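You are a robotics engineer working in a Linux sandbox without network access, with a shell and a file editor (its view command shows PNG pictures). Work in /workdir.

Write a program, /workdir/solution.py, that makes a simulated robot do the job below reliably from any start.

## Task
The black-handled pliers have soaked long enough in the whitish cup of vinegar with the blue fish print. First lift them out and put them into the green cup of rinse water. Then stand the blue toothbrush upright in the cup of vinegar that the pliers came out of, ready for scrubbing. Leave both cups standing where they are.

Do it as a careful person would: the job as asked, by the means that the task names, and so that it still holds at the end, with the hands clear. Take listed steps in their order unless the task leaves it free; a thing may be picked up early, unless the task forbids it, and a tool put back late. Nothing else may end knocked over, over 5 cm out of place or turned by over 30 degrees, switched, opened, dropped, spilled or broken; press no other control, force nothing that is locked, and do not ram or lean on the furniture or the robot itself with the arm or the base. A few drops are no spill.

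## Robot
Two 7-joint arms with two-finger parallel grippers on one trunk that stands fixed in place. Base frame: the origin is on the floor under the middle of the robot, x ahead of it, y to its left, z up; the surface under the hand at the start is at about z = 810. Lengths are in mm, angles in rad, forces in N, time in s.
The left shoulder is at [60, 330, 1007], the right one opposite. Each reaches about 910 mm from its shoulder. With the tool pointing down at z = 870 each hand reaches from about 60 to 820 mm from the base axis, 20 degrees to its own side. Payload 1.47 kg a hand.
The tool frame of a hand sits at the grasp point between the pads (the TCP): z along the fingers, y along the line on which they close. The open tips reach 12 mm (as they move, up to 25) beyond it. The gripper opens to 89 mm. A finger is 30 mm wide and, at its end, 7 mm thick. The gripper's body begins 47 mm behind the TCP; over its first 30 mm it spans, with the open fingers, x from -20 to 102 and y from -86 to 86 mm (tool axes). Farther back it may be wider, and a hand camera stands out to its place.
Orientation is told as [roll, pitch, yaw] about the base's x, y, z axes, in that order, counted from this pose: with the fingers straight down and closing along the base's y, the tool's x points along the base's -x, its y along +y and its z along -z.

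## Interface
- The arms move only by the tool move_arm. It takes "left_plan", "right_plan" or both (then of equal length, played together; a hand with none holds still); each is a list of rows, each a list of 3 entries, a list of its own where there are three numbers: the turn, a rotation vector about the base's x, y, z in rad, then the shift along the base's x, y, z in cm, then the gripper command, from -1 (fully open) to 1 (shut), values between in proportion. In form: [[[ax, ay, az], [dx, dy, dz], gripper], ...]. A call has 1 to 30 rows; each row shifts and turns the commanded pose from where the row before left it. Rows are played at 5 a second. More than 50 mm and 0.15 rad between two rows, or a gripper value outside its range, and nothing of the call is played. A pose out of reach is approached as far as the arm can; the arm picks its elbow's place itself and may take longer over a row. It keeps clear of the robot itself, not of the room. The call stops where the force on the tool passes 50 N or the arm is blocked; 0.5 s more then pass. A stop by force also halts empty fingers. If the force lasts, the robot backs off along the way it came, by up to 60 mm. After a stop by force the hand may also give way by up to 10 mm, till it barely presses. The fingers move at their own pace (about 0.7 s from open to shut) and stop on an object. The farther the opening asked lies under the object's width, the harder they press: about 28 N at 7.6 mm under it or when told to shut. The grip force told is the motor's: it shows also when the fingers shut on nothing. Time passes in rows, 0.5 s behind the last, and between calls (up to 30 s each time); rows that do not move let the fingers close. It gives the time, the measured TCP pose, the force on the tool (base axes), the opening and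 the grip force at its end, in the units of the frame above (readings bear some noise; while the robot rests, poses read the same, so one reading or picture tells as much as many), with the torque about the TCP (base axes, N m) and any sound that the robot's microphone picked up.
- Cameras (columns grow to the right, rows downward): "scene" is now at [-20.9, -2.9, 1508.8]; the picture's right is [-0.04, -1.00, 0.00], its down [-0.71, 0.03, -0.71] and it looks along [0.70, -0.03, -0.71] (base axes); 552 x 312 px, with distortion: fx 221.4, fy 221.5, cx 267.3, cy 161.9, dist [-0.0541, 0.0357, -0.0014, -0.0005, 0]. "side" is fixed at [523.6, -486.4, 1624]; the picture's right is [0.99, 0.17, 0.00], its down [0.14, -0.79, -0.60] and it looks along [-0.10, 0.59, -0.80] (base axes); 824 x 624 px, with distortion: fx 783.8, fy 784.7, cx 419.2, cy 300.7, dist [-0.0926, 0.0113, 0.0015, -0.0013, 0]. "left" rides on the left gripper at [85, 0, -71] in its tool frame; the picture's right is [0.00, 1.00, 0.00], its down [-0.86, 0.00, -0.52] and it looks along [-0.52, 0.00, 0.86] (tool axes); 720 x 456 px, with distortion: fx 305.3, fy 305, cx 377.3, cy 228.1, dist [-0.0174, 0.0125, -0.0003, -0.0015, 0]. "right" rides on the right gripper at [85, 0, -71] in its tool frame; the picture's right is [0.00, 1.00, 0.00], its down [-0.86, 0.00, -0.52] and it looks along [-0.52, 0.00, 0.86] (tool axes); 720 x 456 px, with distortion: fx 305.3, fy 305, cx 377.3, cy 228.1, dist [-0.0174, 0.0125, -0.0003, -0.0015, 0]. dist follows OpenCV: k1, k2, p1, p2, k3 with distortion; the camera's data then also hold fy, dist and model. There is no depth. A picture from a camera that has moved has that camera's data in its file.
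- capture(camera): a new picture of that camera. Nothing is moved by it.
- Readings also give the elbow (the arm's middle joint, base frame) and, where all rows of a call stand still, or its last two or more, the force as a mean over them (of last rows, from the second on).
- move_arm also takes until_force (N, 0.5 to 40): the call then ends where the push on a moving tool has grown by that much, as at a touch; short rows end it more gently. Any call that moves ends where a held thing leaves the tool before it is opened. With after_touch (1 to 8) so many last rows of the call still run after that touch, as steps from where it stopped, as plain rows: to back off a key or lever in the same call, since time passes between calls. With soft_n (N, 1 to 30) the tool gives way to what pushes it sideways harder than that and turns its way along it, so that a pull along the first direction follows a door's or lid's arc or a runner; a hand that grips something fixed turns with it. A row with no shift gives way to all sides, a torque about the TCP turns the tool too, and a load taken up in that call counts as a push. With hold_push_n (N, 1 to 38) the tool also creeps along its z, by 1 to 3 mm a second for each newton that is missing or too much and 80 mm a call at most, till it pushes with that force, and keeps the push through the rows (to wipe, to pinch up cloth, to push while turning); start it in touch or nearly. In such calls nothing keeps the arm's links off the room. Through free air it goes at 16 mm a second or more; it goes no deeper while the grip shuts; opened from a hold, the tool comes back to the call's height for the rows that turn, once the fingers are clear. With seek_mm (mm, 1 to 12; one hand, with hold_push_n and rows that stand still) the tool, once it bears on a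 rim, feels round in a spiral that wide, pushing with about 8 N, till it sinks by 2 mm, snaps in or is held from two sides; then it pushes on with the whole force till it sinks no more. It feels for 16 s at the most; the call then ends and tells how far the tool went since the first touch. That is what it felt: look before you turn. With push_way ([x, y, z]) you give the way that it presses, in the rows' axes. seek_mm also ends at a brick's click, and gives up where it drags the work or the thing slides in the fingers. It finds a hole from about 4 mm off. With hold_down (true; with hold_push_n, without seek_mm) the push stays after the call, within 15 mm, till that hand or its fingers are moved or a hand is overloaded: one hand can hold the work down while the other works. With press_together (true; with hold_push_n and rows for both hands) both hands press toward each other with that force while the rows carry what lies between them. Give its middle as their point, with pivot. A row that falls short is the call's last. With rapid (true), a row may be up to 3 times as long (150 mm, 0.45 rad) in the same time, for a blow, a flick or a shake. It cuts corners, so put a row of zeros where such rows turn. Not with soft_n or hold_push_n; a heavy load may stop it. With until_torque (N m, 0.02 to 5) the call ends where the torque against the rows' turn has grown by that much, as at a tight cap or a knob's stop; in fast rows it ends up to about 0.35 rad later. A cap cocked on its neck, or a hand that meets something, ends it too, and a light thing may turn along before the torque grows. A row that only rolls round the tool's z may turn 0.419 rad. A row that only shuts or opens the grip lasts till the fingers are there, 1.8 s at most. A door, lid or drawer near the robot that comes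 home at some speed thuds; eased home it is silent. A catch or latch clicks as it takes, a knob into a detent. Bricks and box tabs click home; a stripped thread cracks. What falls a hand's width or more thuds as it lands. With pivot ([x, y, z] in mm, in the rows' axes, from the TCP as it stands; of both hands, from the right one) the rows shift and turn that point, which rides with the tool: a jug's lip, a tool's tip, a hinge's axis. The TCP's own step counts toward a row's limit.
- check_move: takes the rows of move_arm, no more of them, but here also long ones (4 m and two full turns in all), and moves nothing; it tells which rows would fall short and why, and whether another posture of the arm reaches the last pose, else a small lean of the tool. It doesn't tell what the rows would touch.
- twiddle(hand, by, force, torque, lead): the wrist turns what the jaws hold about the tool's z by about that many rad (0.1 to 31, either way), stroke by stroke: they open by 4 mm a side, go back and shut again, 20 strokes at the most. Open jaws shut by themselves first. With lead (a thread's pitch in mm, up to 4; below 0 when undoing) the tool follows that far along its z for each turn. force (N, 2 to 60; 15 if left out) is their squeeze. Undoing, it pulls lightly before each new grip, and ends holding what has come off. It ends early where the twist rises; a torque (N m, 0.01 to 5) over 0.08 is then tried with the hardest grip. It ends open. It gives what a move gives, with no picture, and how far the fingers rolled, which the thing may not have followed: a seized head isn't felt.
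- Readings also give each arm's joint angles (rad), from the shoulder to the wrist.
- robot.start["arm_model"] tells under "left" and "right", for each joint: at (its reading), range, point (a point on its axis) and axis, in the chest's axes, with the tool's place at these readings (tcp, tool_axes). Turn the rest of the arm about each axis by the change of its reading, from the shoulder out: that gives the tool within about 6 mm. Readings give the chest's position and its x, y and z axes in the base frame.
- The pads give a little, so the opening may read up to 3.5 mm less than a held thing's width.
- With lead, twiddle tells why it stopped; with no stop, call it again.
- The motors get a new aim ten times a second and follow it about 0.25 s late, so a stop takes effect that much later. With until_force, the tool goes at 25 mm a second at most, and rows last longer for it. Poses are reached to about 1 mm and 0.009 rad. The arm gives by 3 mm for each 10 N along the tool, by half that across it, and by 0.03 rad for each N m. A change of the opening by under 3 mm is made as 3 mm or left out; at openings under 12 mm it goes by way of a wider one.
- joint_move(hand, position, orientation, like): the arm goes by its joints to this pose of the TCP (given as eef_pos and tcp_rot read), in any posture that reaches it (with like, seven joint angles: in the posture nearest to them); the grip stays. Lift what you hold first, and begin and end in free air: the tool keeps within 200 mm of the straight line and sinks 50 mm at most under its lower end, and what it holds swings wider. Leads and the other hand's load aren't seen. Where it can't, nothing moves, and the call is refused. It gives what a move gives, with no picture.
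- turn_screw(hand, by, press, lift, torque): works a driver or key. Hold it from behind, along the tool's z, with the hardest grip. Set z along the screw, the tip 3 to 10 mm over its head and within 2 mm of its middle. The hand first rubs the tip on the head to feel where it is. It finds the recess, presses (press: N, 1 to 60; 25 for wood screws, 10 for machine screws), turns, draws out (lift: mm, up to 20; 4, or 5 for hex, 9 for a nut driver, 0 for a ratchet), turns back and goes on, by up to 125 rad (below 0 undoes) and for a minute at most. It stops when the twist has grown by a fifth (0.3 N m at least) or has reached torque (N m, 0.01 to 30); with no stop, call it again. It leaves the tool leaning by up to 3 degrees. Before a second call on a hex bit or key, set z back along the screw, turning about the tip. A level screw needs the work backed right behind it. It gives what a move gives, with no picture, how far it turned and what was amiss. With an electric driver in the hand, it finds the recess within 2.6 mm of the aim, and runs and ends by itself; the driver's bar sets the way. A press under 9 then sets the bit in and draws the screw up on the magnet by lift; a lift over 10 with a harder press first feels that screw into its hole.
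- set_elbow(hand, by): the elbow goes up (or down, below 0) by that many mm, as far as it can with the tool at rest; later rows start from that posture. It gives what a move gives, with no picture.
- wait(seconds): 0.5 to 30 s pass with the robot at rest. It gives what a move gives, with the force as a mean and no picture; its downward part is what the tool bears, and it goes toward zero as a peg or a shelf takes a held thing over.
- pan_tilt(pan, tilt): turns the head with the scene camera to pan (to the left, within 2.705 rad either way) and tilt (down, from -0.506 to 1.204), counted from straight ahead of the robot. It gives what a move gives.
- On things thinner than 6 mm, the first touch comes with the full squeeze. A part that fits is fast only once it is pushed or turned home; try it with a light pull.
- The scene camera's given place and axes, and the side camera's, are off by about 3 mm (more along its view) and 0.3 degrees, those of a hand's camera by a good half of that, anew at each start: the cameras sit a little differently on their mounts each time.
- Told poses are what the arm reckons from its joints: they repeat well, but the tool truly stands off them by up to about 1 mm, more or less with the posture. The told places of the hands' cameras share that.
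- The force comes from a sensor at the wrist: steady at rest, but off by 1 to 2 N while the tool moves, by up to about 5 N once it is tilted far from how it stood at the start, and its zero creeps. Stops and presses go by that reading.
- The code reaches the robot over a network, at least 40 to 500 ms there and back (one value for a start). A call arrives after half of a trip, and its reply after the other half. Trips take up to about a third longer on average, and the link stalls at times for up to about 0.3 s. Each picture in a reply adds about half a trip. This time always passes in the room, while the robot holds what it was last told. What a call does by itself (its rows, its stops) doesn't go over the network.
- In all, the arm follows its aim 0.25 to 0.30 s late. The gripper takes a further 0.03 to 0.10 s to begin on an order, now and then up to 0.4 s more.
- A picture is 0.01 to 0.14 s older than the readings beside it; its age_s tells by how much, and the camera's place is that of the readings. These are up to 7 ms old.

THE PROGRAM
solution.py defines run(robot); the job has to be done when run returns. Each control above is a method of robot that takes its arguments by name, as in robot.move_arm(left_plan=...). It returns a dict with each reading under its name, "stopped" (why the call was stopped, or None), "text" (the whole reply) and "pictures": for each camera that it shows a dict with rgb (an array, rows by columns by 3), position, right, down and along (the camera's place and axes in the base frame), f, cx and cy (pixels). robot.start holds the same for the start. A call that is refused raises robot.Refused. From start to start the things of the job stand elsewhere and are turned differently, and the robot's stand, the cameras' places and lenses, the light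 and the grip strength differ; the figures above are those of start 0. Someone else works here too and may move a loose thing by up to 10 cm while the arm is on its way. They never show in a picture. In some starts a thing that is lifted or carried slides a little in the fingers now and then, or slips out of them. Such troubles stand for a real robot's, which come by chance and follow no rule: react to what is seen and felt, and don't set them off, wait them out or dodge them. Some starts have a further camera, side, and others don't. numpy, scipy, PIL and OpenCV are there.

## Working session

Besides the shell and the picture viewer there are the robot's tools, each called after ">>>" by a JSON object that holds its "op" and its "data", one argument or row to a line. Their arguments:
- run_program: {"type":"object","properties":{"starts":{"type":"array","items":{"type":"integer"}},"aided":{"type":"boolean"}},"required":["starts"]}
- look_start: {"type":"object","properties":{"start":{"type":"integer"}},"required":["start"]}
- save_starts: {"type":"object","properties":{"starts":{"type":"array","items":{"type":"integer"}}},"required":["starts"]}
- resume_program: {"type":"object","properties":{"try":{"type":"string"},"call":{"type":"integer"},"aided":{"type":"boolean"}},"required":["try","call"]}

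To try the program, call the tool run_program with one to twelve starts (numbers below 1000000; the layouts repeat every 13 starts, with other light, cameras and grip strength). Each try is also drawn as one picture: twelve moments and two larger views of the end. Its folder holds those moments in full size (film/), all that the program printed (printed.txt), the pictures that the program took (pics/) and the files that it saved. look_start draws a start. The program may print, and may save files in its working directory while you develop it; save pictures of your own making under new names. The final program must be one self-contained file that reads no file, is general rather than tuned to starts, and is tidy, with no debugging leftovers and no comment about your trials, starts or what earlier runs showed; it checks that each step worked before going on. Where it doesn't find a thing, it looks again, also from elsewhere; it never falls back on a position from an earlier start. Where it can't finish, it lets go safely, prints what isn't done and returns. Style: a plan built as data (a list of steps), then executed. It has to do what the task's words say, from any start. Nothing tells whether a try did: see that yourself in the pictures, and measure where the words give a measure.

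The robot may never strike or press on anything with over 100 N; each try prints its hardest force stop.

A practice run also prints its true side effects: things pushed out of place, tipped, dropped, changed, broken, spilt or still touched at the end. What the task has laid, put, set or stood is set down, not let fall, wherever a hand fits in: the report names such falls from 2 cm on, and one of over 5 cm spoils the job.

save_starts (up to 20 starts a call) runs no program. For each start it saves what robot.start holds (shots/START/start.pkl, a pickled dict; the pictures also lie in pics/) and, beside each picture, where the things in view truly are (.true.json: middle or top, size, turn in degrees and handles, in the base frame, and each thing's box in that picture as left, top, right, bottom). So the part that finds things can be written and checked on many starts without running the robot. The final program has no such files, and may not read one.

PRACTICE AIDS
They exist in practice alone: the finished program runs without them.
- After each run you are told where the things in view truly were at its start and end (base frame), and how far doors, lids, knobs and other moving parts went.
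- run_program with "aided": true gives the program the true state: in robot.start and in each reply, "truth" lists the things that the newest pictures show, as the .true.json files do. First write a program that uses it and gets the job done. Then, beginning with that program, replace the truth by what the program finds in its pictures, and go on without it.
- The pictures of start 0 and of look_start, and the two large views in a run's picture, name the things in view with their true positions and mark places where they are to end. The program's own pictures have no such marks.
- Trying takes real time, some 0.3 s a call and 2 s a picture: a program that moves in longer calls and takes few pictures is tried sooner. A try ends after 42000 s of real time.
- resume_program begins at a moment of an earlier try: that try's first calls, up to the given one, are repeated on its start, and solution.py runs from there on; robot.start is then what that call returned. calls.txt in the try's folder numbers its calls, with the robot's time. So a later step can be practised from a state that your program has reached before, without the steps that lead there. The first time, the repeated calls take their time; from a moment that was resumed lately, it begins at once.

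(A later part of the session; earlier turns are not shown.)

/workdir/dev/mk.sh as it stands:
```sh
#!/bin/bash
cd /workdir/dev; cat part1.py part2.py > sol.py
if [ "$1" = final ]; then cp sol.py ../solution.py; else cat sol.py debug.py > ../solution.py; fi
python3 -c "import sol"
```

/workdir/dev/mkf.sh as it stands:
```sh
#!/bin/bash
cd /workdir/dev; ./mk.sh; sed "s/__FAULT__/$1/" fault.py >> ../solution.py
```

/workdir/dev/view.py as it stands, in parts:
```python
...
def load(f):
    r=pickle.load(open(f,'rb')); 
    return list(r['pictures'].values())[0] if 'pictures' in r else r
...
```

>>> {"op": "run_program", "data": {
  "starts": [310,311,313,314,316,318,320,322],
  "aided": true
}}

```text
start 310: the program ran to its end; ended at 407 s after 263 calls; force stops 0; side effects: none; picture: runs/044_start310/film.png
truly, at the start (base frame, mm): long-nose pliers middle [659.0, 154.0, 889.0], turned -155.0 degrees; rinse cup middle [518.0, -86.0, 877.0], turned 87.0 degrees; blue toothbrush middle [477.0, 289.0, 818.0], turned 52.0 degrees; soak cup top [648.0, 160.0, 814.0], turned -90.0 degrees; pliers handle middle [650.0, 178.0, 893.0], turned to -0.0 degrees (shut 0.0, open 42.0)
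truly, at the end (base frame, mm): long-nose pliers middle [535.0, -103.0, 894.0], turned -167.0 degrees; rinse cup middle [518.0, -86.0, 877.0], turned 87.0 degrees; blue toothbrush middle [676.0, 163.0, 907.0], turned 1.0 degrees; soak cup top [648.0, 160.0, 814.0], turned -91.0 degrees
truly, parts that move: pliers handle turns from 0 (shut) to 42 (open) degrees: -0 at the start, -0 to 0.3 on the way, 0.3 at the end; dial turns from 0 (shut) to 355 (open) degrees: 0 at the start, 0 to 0 on the way, 0 at the end
carry the pliers over the rinse cup: forced drop
reach over the toothbrush: no grasp of the toothbrush is in reach
make room round the toothbrush: the left arm was stopped: stopped in row 3 (left hand): the held thing left the tool; the commanded pose is now the measured one
reach over the toothbrush: no grasp of the toothbrush is in reach
make room round the toothbrush: the place of the toothbrush has changed
carry the toothbrush over the vinegar cup: forced drop
reach over the toothbrush: no grasp of the toothbrush is in reach
The pliers are in the rinse cup and the toothbrush stands in the vinegar cup.

start 311: the program ran to its end; ended at 262 s after 288 calls; force stops 0; side effects: toothbrush is still touched; picture: runs/044_start311/film.png
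truly, at the start (base frame, mm): long-nose pliers middle [726.0, 104.0, 889.0], turned -155.0 degrees; rinse cup middle [660.0, -174.0, 877.0], turned -153.0 degrees; blue toothbrush middle [434.0, -113.0, 818.0], turned 102.0 degrees; soak cup top [715.0, 110.0, 814.0], turned -90.0 degrees
truly, at the end (base frame, mm): long-nose pliers middle [675.0, -158.0, 894.0], turned 167.0 degrees; rinse cup middle [660.0, -174.0, 877.0], turned -153.0 degrees; blue toothbrush middle [638.0, 113.0, 975.0], turned 78.0 degrees; soak cup top [715.0, 110.0, 814.0], turned -90.0 degrees; fish print cup middle [715.0, 110.0, 877.0], turned -90.0 degrees; pliers handle middle [680.0, -184.0, 896.0], turned to 0.4 degrees (shut 0.0, open 42.0); dry leaf scrap middle [827.0, 225.0, 811.0], turned -90.0 degrees; coach bolt middle [685.0, -350.0, 822.0], turned -96.0 degrees; eye bolt middle [720.0, 400.0, 814.0], turned -60.0 degrees
truly, parts that move: pliers handle turns from 0 (shut) to 42 (open) degrees: -0 at the start, -0 to 0.4 on the way, 0.4 at the end
carry the pliers over the rinse cup: forced drop
check the pliers in the rinse cup: the right arm fell short of its pose
carry the toothbrush over the vinegar cup: forced drop
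reach over the toothbrush: no grasp of the toothbrush is in reach
make room round the toothbrush: the right arm fell short of its pose
carry the toothbrush over the vinegar cup: the vinegar cup is out of reach with the toothbrush
carry the toothbrush over the vinegar cup: the vinegar cup is out of reach with the toothbrush
carry the toothbrush over the vinegar cup: the vinegar cup is out of reach with the toothbrush
carry the toothbrush over the vinegar cup: the vinegar cup is out of reach with the toothbrush
carry the toothbrush over the vinegar cup: the vinegar cup is out of reach with the toothbrush
carry the toothbrush over the vinegar cup: the vinegar cup is out of reach with the toothbrush
carry the toothbrush over the vinegar cup: the vinegar cup is out of reach with the toothbrush
carry the toothbrush over the vinegar cup: the vinegar cup is out of reach with the toothbrush
carry the toothbrush over the vinegar cup: the vinegar cup is out of reach with the toothbrush
Not done: carry the toothbrush over the vinegar cup; lower the toothbrush into the vinegar cup; let go of the toothbrush; check the toothbrush in the vinegar cup; check the pliers once more; take the hands clear

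start 313: the program ran to its end; ended at 269 s after 169 calls; force stops 0; side effects: none; picture: runs/044_start313/film.png
truly, at the start (base frame, mm): long-nose pliers middle [741.0, 72.0, 889.0], turned -155.0 degrees; rinse cup middle [492.0, -301.0, 877.0], turned 39.0 degrees; blue toothbrush middle [634.0, 214.0, 818.0], turned -105.0 degrees; soak cup top [730.0, 78.0, 814.0], turned -90.0 degrees
truly, at the end (base frame, mm): long-nose pliers middle [512.0, -298.0, 893.0], turned 152.0 degrees; rinse cup middle [492.0, -301.0, 877.0], turned 40.0 degrees; blue toothbrush middle [759.0, 73.0, 908.0], turned 3.0 degrees; soak cup top [730.0, 78.0, 814.0], turned -90.0 degrees; pliers handle middle [502.0, -322.0, 897.0], turned to 0.3 degrees (shut 0.0, open 42.0)
truly, parts that move: pliers handle turns from 0 (shut) to 42 (open) degrees: -0 at the start, -0 to 0.3 on the way, 0.3 at the end
carry the pliers over the rinse cup: forced drop
carry the toothbrush over the vinegar cup: forced drop
The pliers are in the rinse cup and the toothbrush stands in the vinegar cup.

start 314: the program ran to its end; ended at 331 s after 222 calls; force stops 0; side effects: none; picture: runs/044_start314/film.png
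truly, at the start (base frame, mm): long-nose pliers middle [641.0, 191.0, 889.0], turned -155.0 degrees; rinse cup middle [464.0, 18.0, 877.0], turned 54.0 degrees; blue toothbrush middle [389.0, 166.0, 818.0], turned -143.0 degrees
truly, at the end (base frame, mm): long-nose pliers middle [453.0, 7.0, 890.0], turned -27.0 degrees; rinse cup middle [463.0, 18.0, 877.0], turned 55.0 degrees; blue toothbrush middle [660.0, 198.0, 907.0], turned 1.0 degrees
truly, parts that move: pliers handle turns from 0 (shut) to 42 (open) degrees: -0 at the start, -0 to 0.2 on the way, 0.1 at the end; dial turns from 0 (shut) to 355 (open) degrees: 0 at the start, 0 to 0 on the way, 0 at the end
carry the pliers over the rinse cup: forced drop
reach over the pliers: no grasp of the pliers is in reach
make room round the pliers: the pliers did not show under the hand
make room round the pliers: the pliers did not show under the hand
carry the toothbrush over the vinegar cup: forced drop
The pliers are in the rinse cup and the toothbrush stands in the vinegar cup.

start 316: the program ran to its end; ended at 423 s after 240 calls; force stops 0; side effects: none; picture: runs/044_start316/film.png
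truly, at the start (base frame, mm): long-nose pliers middle [691.0, 110.0, 889.0], turned -155.0 degrees; rinse cup middle [504.0, 102.0, 877.0], turned -46.0 degrees; blue toothbrush middle [432.0, -109.0, 818.0], turned 110.0 degrees; soak cup top [680.0, 116.0, 814.0], turned -90.0 degrees
truly, at the end (base frame, mm): long-nose pliers middle [522.0, 91.0, 893.0], turned -167.0 degrees; rinse cup middle [504.0, 102.0, 877.0], turned -46.0 degrees; blue toothbrush middle [707.0, 118.0, 907.0], turned 3.0 degrees; soak cup top [680.0, 116.0, 814.0], turned -90.0 degrees
truly, parts that move: pliers handle turns from 0 (shut) to 42 (open) degrees: -0 at the start, -0 to 0.6 on the way, 0.6 at the end; dial turns from 0 (shut) to 355 (open) degrees: 0 at the start, 0 to 0 on the way, 0 at the end
carry the pliers over the rinse cup: forced drop
reach over the pliers: no grasp of the pliers is in reach
make room round the pliers: the pliers did not show under the hand
make room round the pliers: the pliers did not show under the hand
make room round the pliers: the pliers did not show under the hand
grasp the toothbrush: the toothbrush did not show under the hand
carry the toothbrush over the vinegar cup: forced drop
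The pliers are in the rinse cup and the toothbrush stands in the vinegar cup.

start 318: the program ran to its end; ended at 331 s after 197 calls; force stops 0; side effects: none; picture: runs/044_start318/film.png
truly, at the start (base frame, mm): long-nose pliers middle [691.0, 73.0, 889.0], turned -155.0 degrees; rinse cup middle [619.0, -99.0, 877.0], turned -88.0 degrees; blue toothbrush middle [598.0, 238.0, 818.0], turned -107.0 degrees; soak cup top [680.0, 79.0, 814.0], turned -90.0 degrees
truly, at the end (base frame, mm): long-nose pliers middle [636.0, -99.0, 892.0], turned 147.0 degrees; rinse cup middle [619.0, -99.0, 877.0], turned -88.0 degrees; blue toothbrush middle [709.0, 85.0, 907.0], turned 11.0 degrees
truly, parts that move: pliers handle turns from 0 (shut) to 42 (open) degrees: -0 at the start, -0 to 0.4 on the way, 0.3 at the end
carry the pliers over the rinse cup: forced drop
carry the toothbrush over the vinegar cup: forced drop
lift the toothbrush: the left arm was stopped: stopped in row 3 (left hand): the held thing left the tool; the commanded pose is now the measured one
The pliers are in the rinse cup and the toothbrush stands in the vinegar cup.

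start 320: the program ran to its end; ended at 370 s after 218 calls; force stops 0; side effects: none; picture: runs/044_start320/film.png
truly, at the start (base frame, mm): long-nose pliers middle [737.0, 54.0, 889.0], turned -155.0 degrees; rinse cup middle [458.0, -20.0, 877.0], turned -56.0 degrees; blue toothbrush middle [471.0, 135.0, 818.0], turned 24.0 degrees; soak cup top [726.0, 60.0, 814.0], turned -90.0 degrees
truly, at the end (base frame, mm): long-nose pliers middle [481.0, -15.0, 894.0], turned 152.0 degrees; rinse cup middle [458.0, -20.0, 877.0], turned -56.0 degrees; blue toothbrush middle [756.0, 64.0, 908.0], turned 16.0 degrees; soak cup top [726.0, 60.0, 814.0], turned -90.0 degrees
truly, parts that move: pliers handle turns from 0 (shut) to 42 (open) degrees: -0 at the start, -0 to 0.3 on the way, 0.3 at the end; dial turns from 0 (shut) to 355 (open) degrees: 0 at the start, 0 to 0 on the way, 0 at the end
carry the pliers over the rinse cup: forced drop
bring the toothbrush in from the table's edge: the left arm was stopped: stopped in row 4 (left hand): the held thing left the tool; the commanded pose is now the measured one
carry the toothbrush over the vinegar cup: the left arm was stopped: stopped in row 11 (left hand): the held thing left the tool; the commanded pose is now the measured one
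reach over the toothbrush: no grasp of the toothbrush is in reach
The pliers are in the rinse cup and the toothbrush stands in the vinegar cup.

start 322: the program ran to its end; ended at 393 s after 245 calls; force stops 0; side effects: none; picture: runs/044_start322/film.png
truly, at the start (base frame, mm): long-nose pliers middle [709.0, 154.0, 889.0], turned -155.0 degrees; rinse cup middle [498.0, 37.0, 877.0], turned -95.0 degrees; blue toothbrush middle [372.0, 65.0, 818.0], turned -82.0 degrees; soak cup top [698.0, 160.0, 814.0], turned -90.0 degrees
truly, at the end (base frame, mm): long-nose pliers middle [519.0, 28.0, 894.0], turned -141.0 degrees; rinse cup middle [498.0, 37.0, 877.0], turned -95.0 degrees; blue toothbrush middle [727.0, 157.0, 907.0], turned -5.0 degrees; soak cup top [699.0, 159.0, 814.0], turned -89.0 degrees
truly, parts that move: pliers handle turns from 0 (shut) to 42 (open) degrees: -0 at the start, -0 to 0.7 on the way, 0.7 at the end; dial turns from 0 (shut) to 355 (open) degrees: 0 at the start, 0 to 0 on the way, 0 at the end
carry the pliers over the rinse cup: forced drop
reach over the pliers: no grasp of the pliers is in reach
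grasp the toothbrush: the place of the toothbrush has changed
reach over the toothbrush: no grasp of the toothbrush is in reach
carry the toothbrush over the vinegar cup: forced drop
reach over the toothbrush: no grasp of the toothbrush is in reach
The pliers are in the rinse cup and the toothbrush stands in the vinegar cup.
```

```bash
cd /workdir/dev; grep -n -B10 -A6 "fell short" ../runs/044_start311/log.txt | cut -c1-260; echo ......; grep -n "out of reach" ../runs/044_start311/log.txt | head -2; awk '/== lift toothbrush/{n++} n>=2' ../runs/044_start311/log.txt | head -40 | cut -c1-260; tail -22 ../runs/044_start311/log.txt | cut -c1-260
```

```text
111-  80 check right hand would fall short: row 3, 4, 5, 6 (row 3: the arm is stretched; short by 5.0 mm and 0.227 rad; another posture of the arm reaches the last pose)
112-  81 check right hand would fall short: row 3, 4, 5, 6, 7, 8, 9 (row 3: the arm is stretched; short by 10.0 mm and 0.489 rad; another posture of the arm reaches the last pose)
113-  82 check right hand would fall short: row 3, 4, 5, 6, 7 (row 3: the arm is stretched; short by 10.0 mm and 0.489 rad; another posture of the arm reaches the last pose)
114-  83 check right hand would fall short: row 3, 4, 5, 6 (row 3: the arm is stretched; short by 6.0 mm and 0.244 rad; another posture of the arm reaches the last pose)
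115-  84 check right hand would fall short: row 3, 4, 5, 6, 7, 8, 9, 10, 11 (row 3: the arm is stretched; short by 10.0 mm and 0.489 rad; another posture of the arm reaches the last pos
116-  85 check right hand would fall short: row 3, 4, 5, 6, 7, 8 (row 3: the arm is stretched; short by 10.0 mm and 0.489 rad; another posture of the arm reaches the last pose)
117-  86 check right hand would fall short: row 3, 4, 5 (row 3: joint 6 at its end (1 is at the shoulder); short by 4.0 mm and 0.122 rad; another posture of the arm reaches the last pos
118-  87 check right hand would fall short: row 3, 4, 5, 6, 7, 8, 9 (row 3: the arm is stretched; short by 10.0 mm and 0.489 rad; another posture of the arm reaches the last pose)
119-  88 check right hand would fall short: row 4, 5, 6, 7 (row 4: joint 6 at its end (1 is at the shoulder); short by 26.0 mm and 0.489 rad; another posture of the arm reaches the last
120-  90 t136.7 r rows 27 [323.1, -425.5, 1179.2] F[-0.1, 0.1, -0.4] w88.8 E[69.0, -340.1, 1303.9] R[0.038, 0.11, -2.162]   right hand out of reach, approached as far as the arm can: row 22 (row 22: joint 5, 6 at its end (1 is at the 
121:!! SETBACK the right arm fell short of its pose
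122-== recover
123-  91 t137.5 l rows 1 [259.5, 480.4, 1200.1] F[-0.1, 0.3, -0.7] w88.8 E[-59.9, 577.7, 1119.0] R[-0.005, 0.303, 2.594]   
124-== find pliers
125-  92 check right hand would fall short: row 3 (row 3: joint 5, 7 at its end (1 is at the shoulder); short by 13.0 mm and 0.035 rad; another posture of the arm reaches the last pose)
126-  93 check right hand would fall short: row 2, 3, 4, 5 (row 2: joint 5, 6 at its end (1 is at the shoulder); short by 2.0 mm and 0.105 rad; another posture of the arm reaches the la
127-  94 check right hand would fall short: row 2, 4 (row 2: joint 5, 6 at its end (1 is at the shoulder); short by 2.0 mm and 0.105 rad; another posture of the arm reaches the last pos
--
324-  267 t235.9 r rows 3 [566.7, 13.7, 851.1] F[0.2, -0.1, -0.2] w26.5 E[199.0, -112.2, 1155.0] R[0.0, 0.784, -2.213]   
325-  268 t238.9 r rows 11 [566.4, 14.2, 838.6] F[-0.1, -0.1, 0.7] w26.5 E[201.0, -109.9, 1150.2] R[-0.001, 0.791, -2.224]   stopped in row 11 (right hand): the force on the tool changed by as much as was asked; the commanded pose now 
326-  269 t239.7 r rows 1 [567.2, 14.0, 838.7] F[0.0, -0.6, 0.2] w26.5 E[202.9, -111.1, 1150.2] R[0.002, 0.782, -2.213]   
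327-  270 capture right 
328-    find_lying foot[558.7   3.3 815. ] lean 90 az 53 s0.86
329-  271 t242.2 r rows 4 [567.2, 14.0, 838.8] F[0.1, -0.5, -0.1] w14.5 E[202.9, -111.1, 1150.2] R[0.002, 0.782, -2.213]  blue[615,79,818]y53t10 
330-   pose [-127.  -45.    0.] held foot [-26.5  -0.4   7.2] top [106.9   0.7 139.7]
331-  272 t243.4 r rows 3 [567.3, 13.7, 849.2] F[0.0, -0.7, -0.5] w14.5 E[201.0, -114.0, 1156.1] R[0.002, 0.782, -2.213]  blue[615,78,829]y53t10 
332-  273 t247.2 r rows 16 [638.7, 39.6, 848.4] F[-0.1, -0.6, -0.3] w14.5 E[336.0, -222.0, 1034.0] R[-0.002, 0.785, -1.78]  long[674,-158,894]y167t98 blue[656,119,829]y78t10 
333-  274 t248.8 r rows 5 [640.6, 40.9, 847.6] F[0.0, -0.5, -0.5] w14.5 E[336.8, -225.0, 1031.0] R[0.016, 0.789, -1.763]  long[675,-157,894]y170t99 rins[660,-173,877]y-153t0 blue[657,120,828]y78t10 the right wrist leant on something, up to 19 N
334:!! SETBACK the right arm fell short of its pose
335-== recover
336-  275 t250.0 r rows 11 [638.2, 39.5, 878.7] F[0.1, -0.7, -0.5] w14.5 E[341.1, -235.8, 1037.0] R[0.002, 0.784, -1.78]  long[675,-158,894]y167t99 rins[660,-174,877]y-153t0 blue[655,118,859]y78t10 right hand out of reach, approached as far as the arm can: row
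337:!! SETBACK the right arm fell short of its pose
338-== carry toothbrush vinegar
339-!! SETBACK the vinegar cup is out of reach with the toothbrush
340-== recover
341-  276 t251.0 r rows 10 [637.6, 38.5, 898.2] F[0.1, -0.4, -0.5] w14.5 E[339.0, -234.0, 1049.1] R[0.007, 0.786, -1.78]  blue[655,117,879]y78t10 right hand out of reach, approached as far as the arm can: row 2 (row 2: the arm is stretched; short by 19.0 m
342:!! SETBACK the right arm fell short of its pose
343-== carry toothbrush vinegar
344-!! SETBACK the vinegar cup is out of reach with the toothbrush
345-== recover
346-  277 t252.0 r rows 9 [635.5, 38.7, 907.3] F[-0.2, -0.2, -0.6] w14.5 E[333.1, -225.9, 1061.8] R[0.007, 0.787, -1.78]  blue[653,117,888]y78t10 right hand out of reach, approached as far as the arm can: row 1 (row 1: the arm is stretched; short by 10.0 m
347:!! SETBACK the right arm fell short of its pose
348-== carry toothbrush vinegar
349-!! SETBACK the vinegar cup is out of reach with the toothbrush
350-== recover
351-  278 t253.0 r rows 9 [633.5, 38.1, 924.3] F[-0.2, -0.4, 0.0] w14.5 E[340.1, -241.0, 1055.0] R[0.01, 0.787, -1.778]  blue[651,117,905]y78t10 right hand out of reach, approached as far as the arm can: row 2 (row 2: the arm is stretched; short by 18.0 m
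352:!! SETBACK the right arm fell short of its pose
353-== carry toothbrush vinegar
354-!! SETBACK the vinegar cup is out of reach with the toothbrush
355-== recover
356-  279 t253.8 r rows 8 [632.7, 37.3, 934.7] F[-0.1, -0.3, 0.0] w14.5 E[333.0, -231.1, 1071.3] R[0.012, 0.789, -1.78]  blue[650,116,915]y78t10 right hand out of reach, approached as far as the arm can: row 1 (row 1: the arm is stretched; short by 7.0 mm
357:!! SETBACK the right arm fell short of its pose
358-== carry toothbrush vinegar
359-!! SETBACK the vinegar cup is out of reach with the toothbrush
360-== recover
361-  280 t254.6 r rows 7 [630.0, 37.1, 943.4] F[-0.2, -0.5, -0.3] w14.5 E[331.9, -230.1, 1076.2] R[0.01, 0.787, -1.78]  blue[648,116,924]y78t10 right hand out of reach, approached as far as the arm can: row 1 (row 1: the arm is stretched; short by 11.0 m
362:!! SETBACK the right arm fell short of its pose
363-== carry toothbrush vinegar
364-!! SETBACK the vinegar cup is out of reach with the toothbrush
365-== recover
366-  281 t255.6 r rows 7 [628.5, 36.3, 951.9] F[0.0, -0.6, -0.7] w14.5 E[330.1, -228.1, 1081.0] R[0.012, 0.787, -1.78]  blue[646,115,933]y78t10 right hand out of reach, approached as far as the arm can: row 1 (row 1: the arm is stretched; short by 10.0 m
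367:!! SETBACK the right arm fell short of its pose
368-== carry toothbrush vinegar
369-!! SETBACK the vinegar cup is out of reach with the toothbrush
370-== recover
371-  282 t256.4 r rows 6 [627.1, 36.7, 960.9] F[-0.3, -0.4, -0.3] w14.5 E[336.9, -242.2, 1072.0] R[0.014, 0.789, -1.78]  blue[645,115,942]y78t10 right hand out of reach, approached as far as the arm can: row 1 (row 1: the arm is stretched; short by 10.0 m
372:!! SETBACK the right arm fell short of its pose
373-== carry toothbrush vinegar
374-!! SETBACK the vinegar cup is out of reach with the toothbrush
375-== recover
376-  283 t257.1 r rows 6 [625.6, 35.3, 969.6] F[0.1, -0.5, -0.5] w14.5 E[334.0, -240.1, 1078.0] R[0.016, 0.791, -1.78]  blue[644,114,950]y78t9 right hand out of reach, approached as far as the arm can: row 1 (row 1: the arm is stretched; short by 10.0 m
377:!! SETBACK the right arm fell short of its pose
378-== carry toothbrush vinegar
379-!! SETBACK the vinegar cup is out of reach with the toothbrush
380-== recover
381-  284 t257.9 r rows 5 [624.4, 35.7, 978.9] F[-0.1, -0.5, -0.3] w14.5 E[329.9, -234.1, 1088.2] R[0.017, 0.799, -1.779]  blue[642,115,960]y78t9 right hand out of reach, approached as far as the arm can: row 1 (row 1: the arm is stretched; short by 10.0 m
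382:!! SETBACK the right arm fell short of its pose
383-== give_up
384-  285 t258.7 r rows 5 [623.2, 35.0, 981.8] F[-0.1, -0.4, -0.2] w14.5 E[326.9, -230.0, 1094.1] R[0.017, 0.798, -1.779]  blue[641,114,963]y78t9 right hand out of reach, approached as far as the arm can: row 1 (row 1: the arm is stretched; short by 15.0 m
385-  286 t259.5 r rows 5 [622.4, 35.0, 986.5] F[-0.4, -0.4, -0.5] w14.5 E[328.0, -232.8, 1092.9] R[0.017, 0.799, -1.78]  blue[640,114,968]y78t9 right hand out of reach, approached as far as the arm can: row 1 (row 1: the arm is stretched; short by 12.0 m
386-  287 t260.7 r rows 5 [620.6, 35.1, 990.2] F[0.0, -0.5, -0.5] w14.5 E[324.9, -230.1, 1096.9] R[0.017, 0.798, -1.779]  blue[639,114,972]y78t9 right hand out of reach, approached as far as the arm can: row 1 (row 1: the arm is stretched; short by 13.0 m
387-  288 t261.5 r rows 4 [620.0, 34.3, 993.2] F[-0.1, -0.4, -0.3] w14.5 E[324.8, -230.9, 1098.0] R[0.016, 0.798, -1.779]  blue[638,113,975]y78t9 right hand out of reach, approached as far as the arm can: row 1 (row 1: the arm is stretched; short by 16.0 m
......
120:  90 t136.7 r rows 27 [323.1, -425.5, 1179.2] F[-0.1, 0.1, -0.4] w88.8 E[69.0, -340.1, 1303.9] R[0.038, 0.11, -2.162]   right hand out of reach, approached as far as the arm can: row 22 (row 22: joint 5, 6 at its end (1 is at the 
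336:  275 t250.0 r rows 11 [638.2, 39.5, 878.7] F[0.1, -0.7, -0.5] w14.5 E[341.1, -235.8, 1037.0] R[0.002, 0.784, -1.78]  long[675,-158,894]y167t99 rins[660,-174,877]y-153t0 blue[655,118,859]y78t10 right hand out of reach, approached as far as the arm can: row 3 (row 3: the arm is stretched; short by 20.0 m
  281 t255.6 r rows 7 [628.5, 36.3, 951.9] F[0.0, -0.6, -0.7] w14.5 E[330.1, -228.1, 1081.0] R[0.012, 0.787, -1.78]  blue[646,115,933]y78t10 right hand out of reach, approached as far as the arm can: row 1 (row 1: the arm is stretched; short by 10.0 m
!! SETBACK the right arm fell short of its pose
== carry toothbrush vinegar
!! SETBACK the vinegar cup is out of reach with the toothbrush
== recover
  282 t256.4 r rows 6 [627.1, 36.7, 960.9] F[-0.3, -0.4, -0.3] w14.5 E[336.9, -242.2, 1072.0] R[0.014, 0.789, -1.78]  blue[645,115,942]y78t10 right hand out of reach, approached as far as the arm can: row 1 (row 1: the arm is stretched; short by 10.0 m
!! SETBACK the right arm fell short of its pose
== carry toothbrush vinegar
!! SETBACK the vinegar cup is out of reach with the toothbrush
== recover
  283 t257.1 r rows 6 [625.6, 35.3, 969.6] F[0.1, -0.5, -0.5] w14.5 E[334.0, -240.1, 1078.0] R[0.016, 0.791, -1.78]  blue[644,114,950]y78t9 right hand out of reach, approached as far as the arm can: row 1 (row 1: the arm is stretched; short by 10.0 m
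!! SETBACK the right arm fell short of its pose
== carry toothbrush vinegar
!! SETBACK the vinegar cup is out of reach with the toothbrush
== recover
  284 t257.9 r rows 5 [624.4, 35.7, 978.9] F[-0.1, -0.5, -0.3] w14.5 E[329.9, -234.1, 1088.2] R[0.017, 0.799, -1.779]  blue[642,115,960]y78t9 right hand out of reach, approached as far as the arm can: row 1 (row 1: the arm is stretched; short by 10.0 m
!! SETBACK the right arm fell short of its pose
== give_up
  285 t258.7 r rows 5 [623.2, 35.0, 981.8] F[-0.1, -0.4, -0.2] w14.5 E[326.9, -230.0, 1094.1] R[0.017, 0.798, -1.779]  blue[641,114,963]y78t9 right hand out of reach, approached as far as the arm can: row 1 (row 1: the arm is stretched; short by 15.0 m
  286 t259.5 r rows 5 [622.4, 35.0, 986.5] F[-0.4, -0.4, -0.5] w14.5 E[328.0, -232.8, 1092.9] R[0.017, 0.799, -1.78]  blue[640,114,968]y78t9 right hand out of reach, approached as far as the arm can: row 1 (row 1: the arm is stretched; short by 12.0 m
  287 t260.7 r rows 5 [620.6, 35.1, 990.2] F[0.0, -0.5, -0.5] w14.5 E[324.9, -230.1, 1096.9] R[0.017, 0.798, -1.779]  blue[639,114,972]y78t9 right hand out of reach, approached as far as the arm can: row 1 (row 1: the arm is stretched; short by 13.0 m
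  288 t261.5 r rows 4 [620.0, 34.3, 993.2] F[-0.1, -0.4, -0.3] w14.5 E[324.8, -230.9, 1098.0] R[0.016, 0.798, -1.779]  blue[638,113,975]y78t9 right hand out of reach, approached as far as the arm can: row 1 (row 1: the arm is stretched; short by 16.0 m
```

View /workdir/runs/044_start311/film.png

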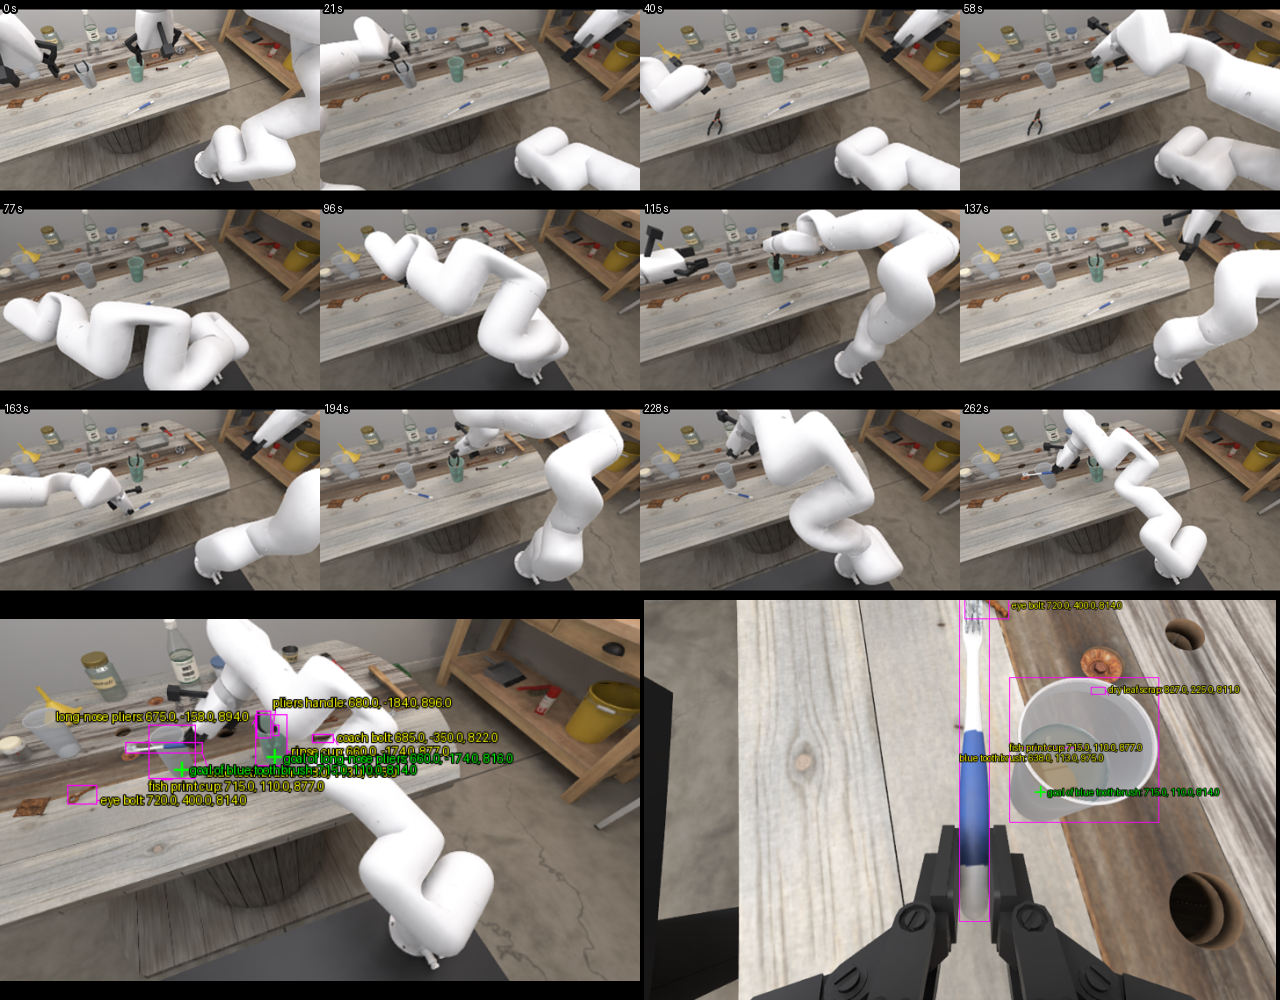

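```bash
cd /workdir/dev; sed -n 72,112p ../runs/044_start311/log.txt | cut -c1-250; python3 - <<'E'
import pickle,glob
s=pickle.load(open('../shots/0/start.pkl','rb')) if glob.glob('../shots/0/start.pkl') else pickle.load(open(sorted(glob.glob('../shots/*/start.pkl'))[0],'rb'))
for h in ('left','right'):
    m=s['arm_model'][h]
    print(h, m.keys() if isinstance(m,dict) else type(m))
    for j in (m['joints'] if isinstance(m,dict) else m): print(j)
E
grep -l "fell short" ../runs/*/printed.txt; ls ../runs/044_start311; head -5 ../runs/044_start311/calls.txt | cut -c1-300
```

```text
  52 t85.9 r rows 10 [408.1, 201.1, 839.2] F[0.3, -0.2, 0.3] w26.0 E[46.8, -69.0, 1148.9] R[0.0, 0.381, 2.705]   stopped in row 10 (right hand): the force on the tool changed by as much as was asked; the commanded pose now 
  53 t86.9 r rows 1 [409.0, 200.6, 839.3] F[0.3, 0.0, 0.1] w26.0 E[45.1, -68.1, 1148.1] R[-0.002, 0.391, 2.705]   
  54 capture right 
    find_lying foot[556.3 195.4 815. ] lean 90 az 168 s0.59
  55 t89.2 r rows 4 [409.3, 200.3, 839.2] F[0.3, -0.4, 0.1] w9.2 E[46.0, -68.0, 1148.0] R[-0.002, 0.389, 2.704]  long[473,201,815]y-15t179 
   pose [-205.  -22.   -0.] held foot [115.9 -57.7  73.8] top [-29.9 -20.3  13.9]
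== lift pliers
  56 t90.4 r rows 3 [408.5, 200.0, 854.3] F[-0.1, -0.1, -1.3] w9.2 E[45.0, -71.9, 1153.8] R[0.0, 0.387, 2.705]  long[472,201,823]y-15t171 
  57 t92.8 r rows 9 [409.5, 200.1, 1001.0] F[0.0, 0.2, -1.8] w9.2 E[62.0, -94.0, 1189.0] R[0.0, 0.387, 2.705]  long[472,201,964]y-15t166 
  58 capture right 
    find_held foot[552.2 195.8 949.5] lean 79 az 168 s0.77
== draw_in pliers
  60 t96.1 r rows 11 [533.6, 50.8, 1000.9] F[0.6, 0.0, -1.2] w9.2 E[88.1, -137.0, 1230.8] R[-0.006, 0.391, 2.702]  long[596,52,964]y-15t166 
== carry pliers rinse
  62 t102.8 r rows 30 [589.3, -47.9, 1100.0] F[-0.2, 0.2, -1.4] w9.2 E[216.0, -204.9, 1227.9] R[-0.004, -0.002, -1.3]  long[552,-18,1044]y118t146 
  63 t108.1 r rows 24 [634.1, -151.1, 1117.1] F[0.0, 0.0, -1.3] w9.2 E[88.0, -340.0, 1302.9] R[0.41, -0.951, -0.346]  long[661,-162,1051]y67t88 
   entry 0 57
== lower pliers rinse
  64 capture right long[661,-163,1051]y67t88
    find_held foot[ 659.1 -175.9  970.8] lean 1 az 134 s0.79
  65 capture left 
== watch rinse
  67 t111.7 l rows 12 [494.8, 134.7, 1174.8] F[-0.7, 1.1, -0.5] w88.8 E[163.0, 609.1, 1023.9] R[0.016, 1.331, 2.074]   
  68 capture left 
    cups G[ 660.9 -176.2]0.82
  69 t115.2 r rows 13 [637.4, -153.2, 1060.5] F[0.2, 0.2, -1.6] w9.2 E[111.0, -320.9, 1300.0] R[0.419, -0.944, -0.353]  long[664,-164,994]y73t88 
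  70 capture right 
    find_held foot[ 661.2 -177.4  913.4] lean 0 az 119 s0.77
    cups G[ 654.7 -174.7]0.75
  71 t118.8 r rows 13 [634.6, -149.8, 997.4] F[0.0, 0.3, -1.1] w9.2 E[139.0, -294.1, 1292.1] R[0.421, -0.944, -0.354]  long[661,-161,931]y72t88 
  72 t120.9 r rows 7 [635.3, -151.4, 971.5] F[-0.1, 0.1, -1.1] w9.2 E[151.0, -287.1, 1287.0] R[0.421, -0.934, -0.354]  long[661,-162,904]y80t89 
  73 t121.9 r rows 2 [634.7, -150.5, 968.7] F[0.0, -0.1, -1.8] w9.2 E[149.8, -282.9, 1287.1] R[0.437, -0.941, -0.367]  long[661,-161,902]y74t88 
  74 t123.7 r rows 6 [655.2, -149.8, 971.1] F[-0.1, 0.2, -1.4] w9.2 E[178.0, -245.0, 1266.8] R[0.337, -0.819, -0.26]  long[673,-161,902]y154t96 
== release pliers
  75 t124.8 r rows 3 [655.4, -150.0, 970.6] F[-0.1, 0.0, -0.1] w25.5 E[178.1, -246.0, 1267.1] R[0.339, -0.819, -0.262]  long[675,-157,894]y164t98 
  76 t126.8 r rows 7 [632.1, -154.3, 1080.2] F[0.1, -0.1, -0.2] w25.5 E[146.1, -224.0, 1272.1] R[0.339, -0.819, -0.262]   
== check_stands pliers rinse
  78 t129.8 l rows 12 [259.1, 480.3, 1200.1] F[-0.5, 0.4, -0.5] w88.8 E[-61.1, 577.9, 1119.0] R[-0.005, 0.303, 2.595]   
  79 t131.0 r rows 1 [632.1, -154.4, 1079.8] F[-0.1, -0.2, -0.3] w88.8 E[145.9, -224.8, 1272.1] R[0.339, -0.819, -0.262]   
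  80 check right hand would fall short: row 3, 4, 5, 6 (row 3: the arm is stretched; short by 5.0 mm and 0.227 rad; another posture of the arm reaches the last pose)
  81 check right hand would fall short: row 3, 4, 5, 6, 7, 8, 9 (row 3: the arm is stretched; short by 10.0 mm and 0.489 rad; another posture of the arm reaches the last pose)
left dict_keys(['at', 'range', 'point', 'axis', 'slides', 'tcp', 'tool_axes'])
../runs/012_start4/printed.txt
../runs/020_start33/printed.txt
../runs/022_start24/printed.txt
../runs/023_start44/printed.txt
../runs/027_start96/printed.txt
../runs/044_start311/printed.txt
c005_left.pkl
c008_left.pkl
c010_left.pkl
c013_left.pkl
c017_left.pkl
c030_right.pkl
c033_right.pkl
c036_right.pkl
c042_left.pkl
c048_right.pkl
c050_right.pkl
c054_right.pkl
c058_right.pkl
c064_right.pkl
c065_left.pkl
c068_left.pkl
c070_right.pkl
c097_right.pkl
c100_right.pkl
c103_right.pkl
c113_left.pkl
c115_left.pkl
c119_left.pkl
c123_left.pkl
c141_right.pkl
c144_right.pkl
c147_right.pkl
c150_right.pkl
c154_right.pkl
c163_right.pkl
c182_left.pkl
c264_right.pkl
c266_right.pkl
c270_right.pkl
calls.txt
film
film.png
log.txt
pics
printed.txt
solution.py
1 2.2 s check_move
2 8.2 s move_arm
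3 8.3 s check_move
4 14.2 s move_arm
5 14.3 s captureTraceback (most recent call last):
  File "<stdin>", line 6, in <module>
KeyError: 'joints'
```

```bash
cd /workdir/dev; python3 - <<'E'
import pickle,glob, numpy as np
np.set_printoptions(precision=2,suppress=True,linewidth=200)
s=pickle.load(open(sorted(glob.glob('../shots/*/start.pkl'))[0],'rb'))
for h in ('left','right'):
    m=s['arm_model'][h]
    for k,v in m.items(): print(h,k,np.array(v).tolist())
E
sed -i "s/ R{r\[h+'_tcp_rot'\]} \", / R{r[h+'_tcp_rot']} J{np.round(r[h+'_joint angles'],1).tolist()} \", /" debug.py; grep -n "joint angles" debug.py | cut -c1-260
for f in 020_start33 022_start24 023_start44 027_start96; do echo $f; grep -B2 "fell short" ../runs/$f/log.txt | head -6 | cut -c1-260; done; ./mkf.sh "{'pliers':100.0,'toothbrush':0}"
```

```text
left at [1.75632, -0.55467, -0.89815, 1.57778, -0.45064, 1.89909, -2.35811]
left range [[-3.05433, 3.05433], [-2.02458, 2.05949], [-3.05433, 3.05433], [-0.05236, 3.15905], [-3.05433, 3.05433], [-1.65806, 3.10669], [-3.05433, 3.05433]]
left point [[60.0, 330.0, 0.0], [60.0, 330.0, 0.0], [88.5, 481.7, 249.1], [123.7, 446.8, 266.3], [361.2, 257.6, 442.7], [361.2, 257.6, 442.7], [415.0, 204.0, 345.7]]
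left axis [[0.0, 0.0, -1.0], [0.9828, -0.1844, 0.0], [-0.0971, -0.5176, -0.8501], [0.735, 0.5386, -0.4119], [-0.6704, 0.6684, -0.3221], [0.706, 0.7083, 0.0004], [-0.0001, -0.0005, 1.0]]
left slides [False, False, False, False, False, False, False]
left tcp [415.1, 204.0, 195.9]
left tool_axes [[-1.0, 0.0003, -0.0001], [0.0003, 1.0, 0.0005], [0.0001, 0.0005, -1.0]]
right at [1.03882, -0.24435, -0.36111, 1.50133, -0.08919, 1.86803, -2.47994]
right range [[-3.05433, 3.05433], [-2.02458, 2.05949], [-3.05433, 3.05433], [-0.05236, 3.15905], [-3.05433, 3.05433], [-1.65806, 3.10669], [-3.05433, 3.05433]]
right point [[60.0, -330.0, 0.0], [60.0, -330.0, 0.0], [24.0, -391.1, 284.3], [64.2, -359.4, 296.2], [309.0, -177.7, 470.4], [309.0, -177.7, 470.4], [369.0, -131.0, 373.4]]
right axis [[0.0, 0.0, 1.0], [-0.8618, 0.5073, 0.0], [-0.1228, -0.2086, 0.9703], [-0.6324, 0.7699, 0.0855], [0.7545, 0.5871, 0.2932], [-0.6142, 0.7891, 0.0003], [0.0001, 0.0005, -1.0]]
right slides [False, False, False, False, False, False, False]
right tcp [369.0, -130.9, 223.6]
right tool_axes [[-1.0, 0.0003, -0.0001], [0.0003, 1.0, 0.0005], [0.0001, 0.0005, -1.0]]
23:        L(f"  {s.n} t{r['clock']} {h[0]} rows {len(k[h+'_plan'])} {r[h+'_eef_pos']} F{r[h+'_force']} w{r[h+'_width']} E{r[h+'_elbow']} R{r[h+'_tcp_rot']} J{np.round(r[h+'_joint angles'],1).tolist()} ", s._c(r), ' '.join(extra)[:110])
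020_start33
    find_lying foot[581.  260.5 815. ] lean 90 az -86 s0.66
  44 t63.5 l rows 3 [620.3, 121.5, 857.1] F[-2.0, 0.9, 17.6] w26.7  fish[608,38,877]y-77t1 
!! SETBACK the left arm fell short of its pose
== recover
  45 t66.4 l rows 11 [617.2, 125.8, 1054.4] F[0.0, -0.6, -0.2] w26.7  fish[609,51,877]y-76t0 
!! SETBACK the left arm fell short of its pose
022_start24
  51 t83.8 l rows 3 [622.7, 286.5, 853.8] F[0.7, 0.5, -0.7] w8.8  long[545,277,823]y154t5 blue[479,287,818]y51t10 
  52 t85.9 l rows 9 [622.4, 287.5, 961.8] F[0.3, 1.0, -1.5] w8.8  long[551,275,907]y155t23 blue[479,287,818]y51t11 left hand out of reach, approached as far as the arm can: row 7 (row 7: joint 7 at its end (1 is at the should
!! SETBACK the left arm fell short of its pose
== recover
  53 t86.7 l rows 3 [621.6, 288.0, 966.2] F[-0.2, 0.4, -1.3] w8.8  long[551,275,911]y155t23 left hand out of reach, approached as far as the arm can: row 1 (row 1: joint 7 at its end (1 is at the should
!! SETBACK the left arm fell short of its pose
023_start44
  71 t113.7 l rows 1 [686.3, 157.6, 1116.2] F[-1.2, 0.1, -1.6] w88.8   
  73 t117.4 l rows 30 [658.6, 168.1, 1087.9] F[1.6, -0.2, -0.4] w88.8   left hand out of reach, approached as far as the arm can: row 15 (row 15: joint 1 at its end (1 is at the shou
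!! SETBACK the left arm fell short of its pose
027_start96
  69 t119.2 l rows 1 [687.1, 159.8, 1116.2] F[-0.2, 0.1, 0.5] w88.9 E[207.0, 481.2, 1218.2] R[0.031, -1.194, -0.023]   
  71 t123.1 l rows 30 [658.1, 170.3, 1086.7] F[0.0, 0.2, -0.4] w88.9 E[310.1, 296.9, 1164.9] R[0.007, -0.312, 1.297]   left hand out of reach, approached as far as the arm can: row 15 (row 15: joint 1 at its end (1 is at the shou
!! SETBACK the left arm fell short of its pose
```

>>> {"op": "run_program", "data": {
  "starts": [311,313,320],
  "aided": true
}}

```text
start 311: the program ran to its end; ended at 298 s after 192 calls; force stops 0; side effects: none; picture: runs/045_start311/film.png
truly, at the start (base frame, mm): long-nose pliers middle [726.0, 104.0, 889.0], turned -155.0 degrees; rinse cup middle [660.0, -174.0, 877.0], turned -153.0 degrees; blue toothbrush middle [434.0, -113.0, 818.0], turned 102.0 degrees; soak cup top [715.0, 110.0, 814.0], turned -90.0 degrees
truly, at the end (base frame, mm): long-nose pliers middle [673.0, -157.0, 893.0], turned 166.0 degrees; rinse cup middle [660.0, -174.0, 877.0], turned -153.0 degrees; blue toothbrush middle [744.0, 109.0, 907.0], turned -7.0 degrees; soak cup top [715.0, 110.0, 814.0], turned -90.0 degrees
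truly, parts that move: pliers handle turns from 0 (shut) to 42 (open) degrees: -0 at the start, -0 to 0.3 on the way, 0.3 at the end
carry the pliers over the rinse cup: forced drop
carry the toothbrush over the vinegar cup: forced drop
reach over the toothbrush: no grasp of the toothbrush is in reach
The pliers are in the rinse cup and the toothbrush stands in the vinegar cup.

start 313: the program ran to its end; ended at 276 s after 169 calls; force stops 0; side effects: none; picture: runs/045_start313/film.png
truly, at the start (base frame, mm): long-nose pliers middle [741.0, 72.0, 889.0], turned -155.0 degrees; rinse cup middle [492.0, -301.0, 877.0], turned 39.0 degrees; blue toothbrush middle [634.0, 214.0, 818.0], turned -105.0 degrees; soak cup top [730.0, 78.0, 814.0], turned -90.0 degrees
truly, at the end (base frame, mm): long-nose pliers middle [509.0, -287.0, 894.0], turned 152.0 degrees; rinse cup middle [492.0, -301.0, 877.0], turned 39.0 degrees; blue toothbrush middle [760.0, 75.0, 908.0], turned 7.0 degrees; soak cup top [730.0, 78.0, 814.0], turned -90.0 degrees; pliers handle middle [509.0, -314.0, 896.0], turned to 0.3 degrees (shut 0.0, open 42.0)
truly, parts that move: pliers handle turns from 0 (shut) to 42 (open) degrees: -0 at the start, -0 to 0.3 on the way, 0.3 at the end
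carry the pliers over the rinse cup: forced drop
carry the toothbrush over the vinegar cup: forced drop
The pliers are in the rinse cup and the toothbrush stands in the vinegar cup.

start 320: the program ran to its end; ended at 319 s after 190 calls; force stops 0; side effects: none; picture: runs/045_start320/film.png
truly, at the start (base frame, mm): long-nose pliers middle [737.0, 54.0, 889.0], turned -155.0 degrees; rinse cup middle [458.0, -20.0, 877.0], turned -56.0 degrees; blue toothbrush middle [471.0, 135.0, 818.0], turned 24.0 degrees; soak cup top [726.0, 60.0, 814.0], turned -90.0 degrees
truly, at the end (base frame, mm): long-nose pliers middle [474.0, -6.0, 894.0], turned 154.0 degrees; rinse cup middle [458.0, -20.0, 877.0], turned -56.0 degrees; blue toothbrush middle [755.0, 63.0, 907.0], turned 12.0 degrees; soak cup top [726.0, 60.0, 814.0], turned -90.0 degrees
truly, parts that move: pliers handle turns from 0 (shut) to 42 (open) degrees: -0 at the start, -0 to 0.4 on the way, 0.4 at the end
carry the pliers over the rinse cup: forced drop
carry the toothbrush over the vinegar cup: forced drop
reach over the toothbrush: no grasp of the toothbrush is in reach
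The pliers are in the rinse cup and the toothbrush stands in the vinegar cup.
```

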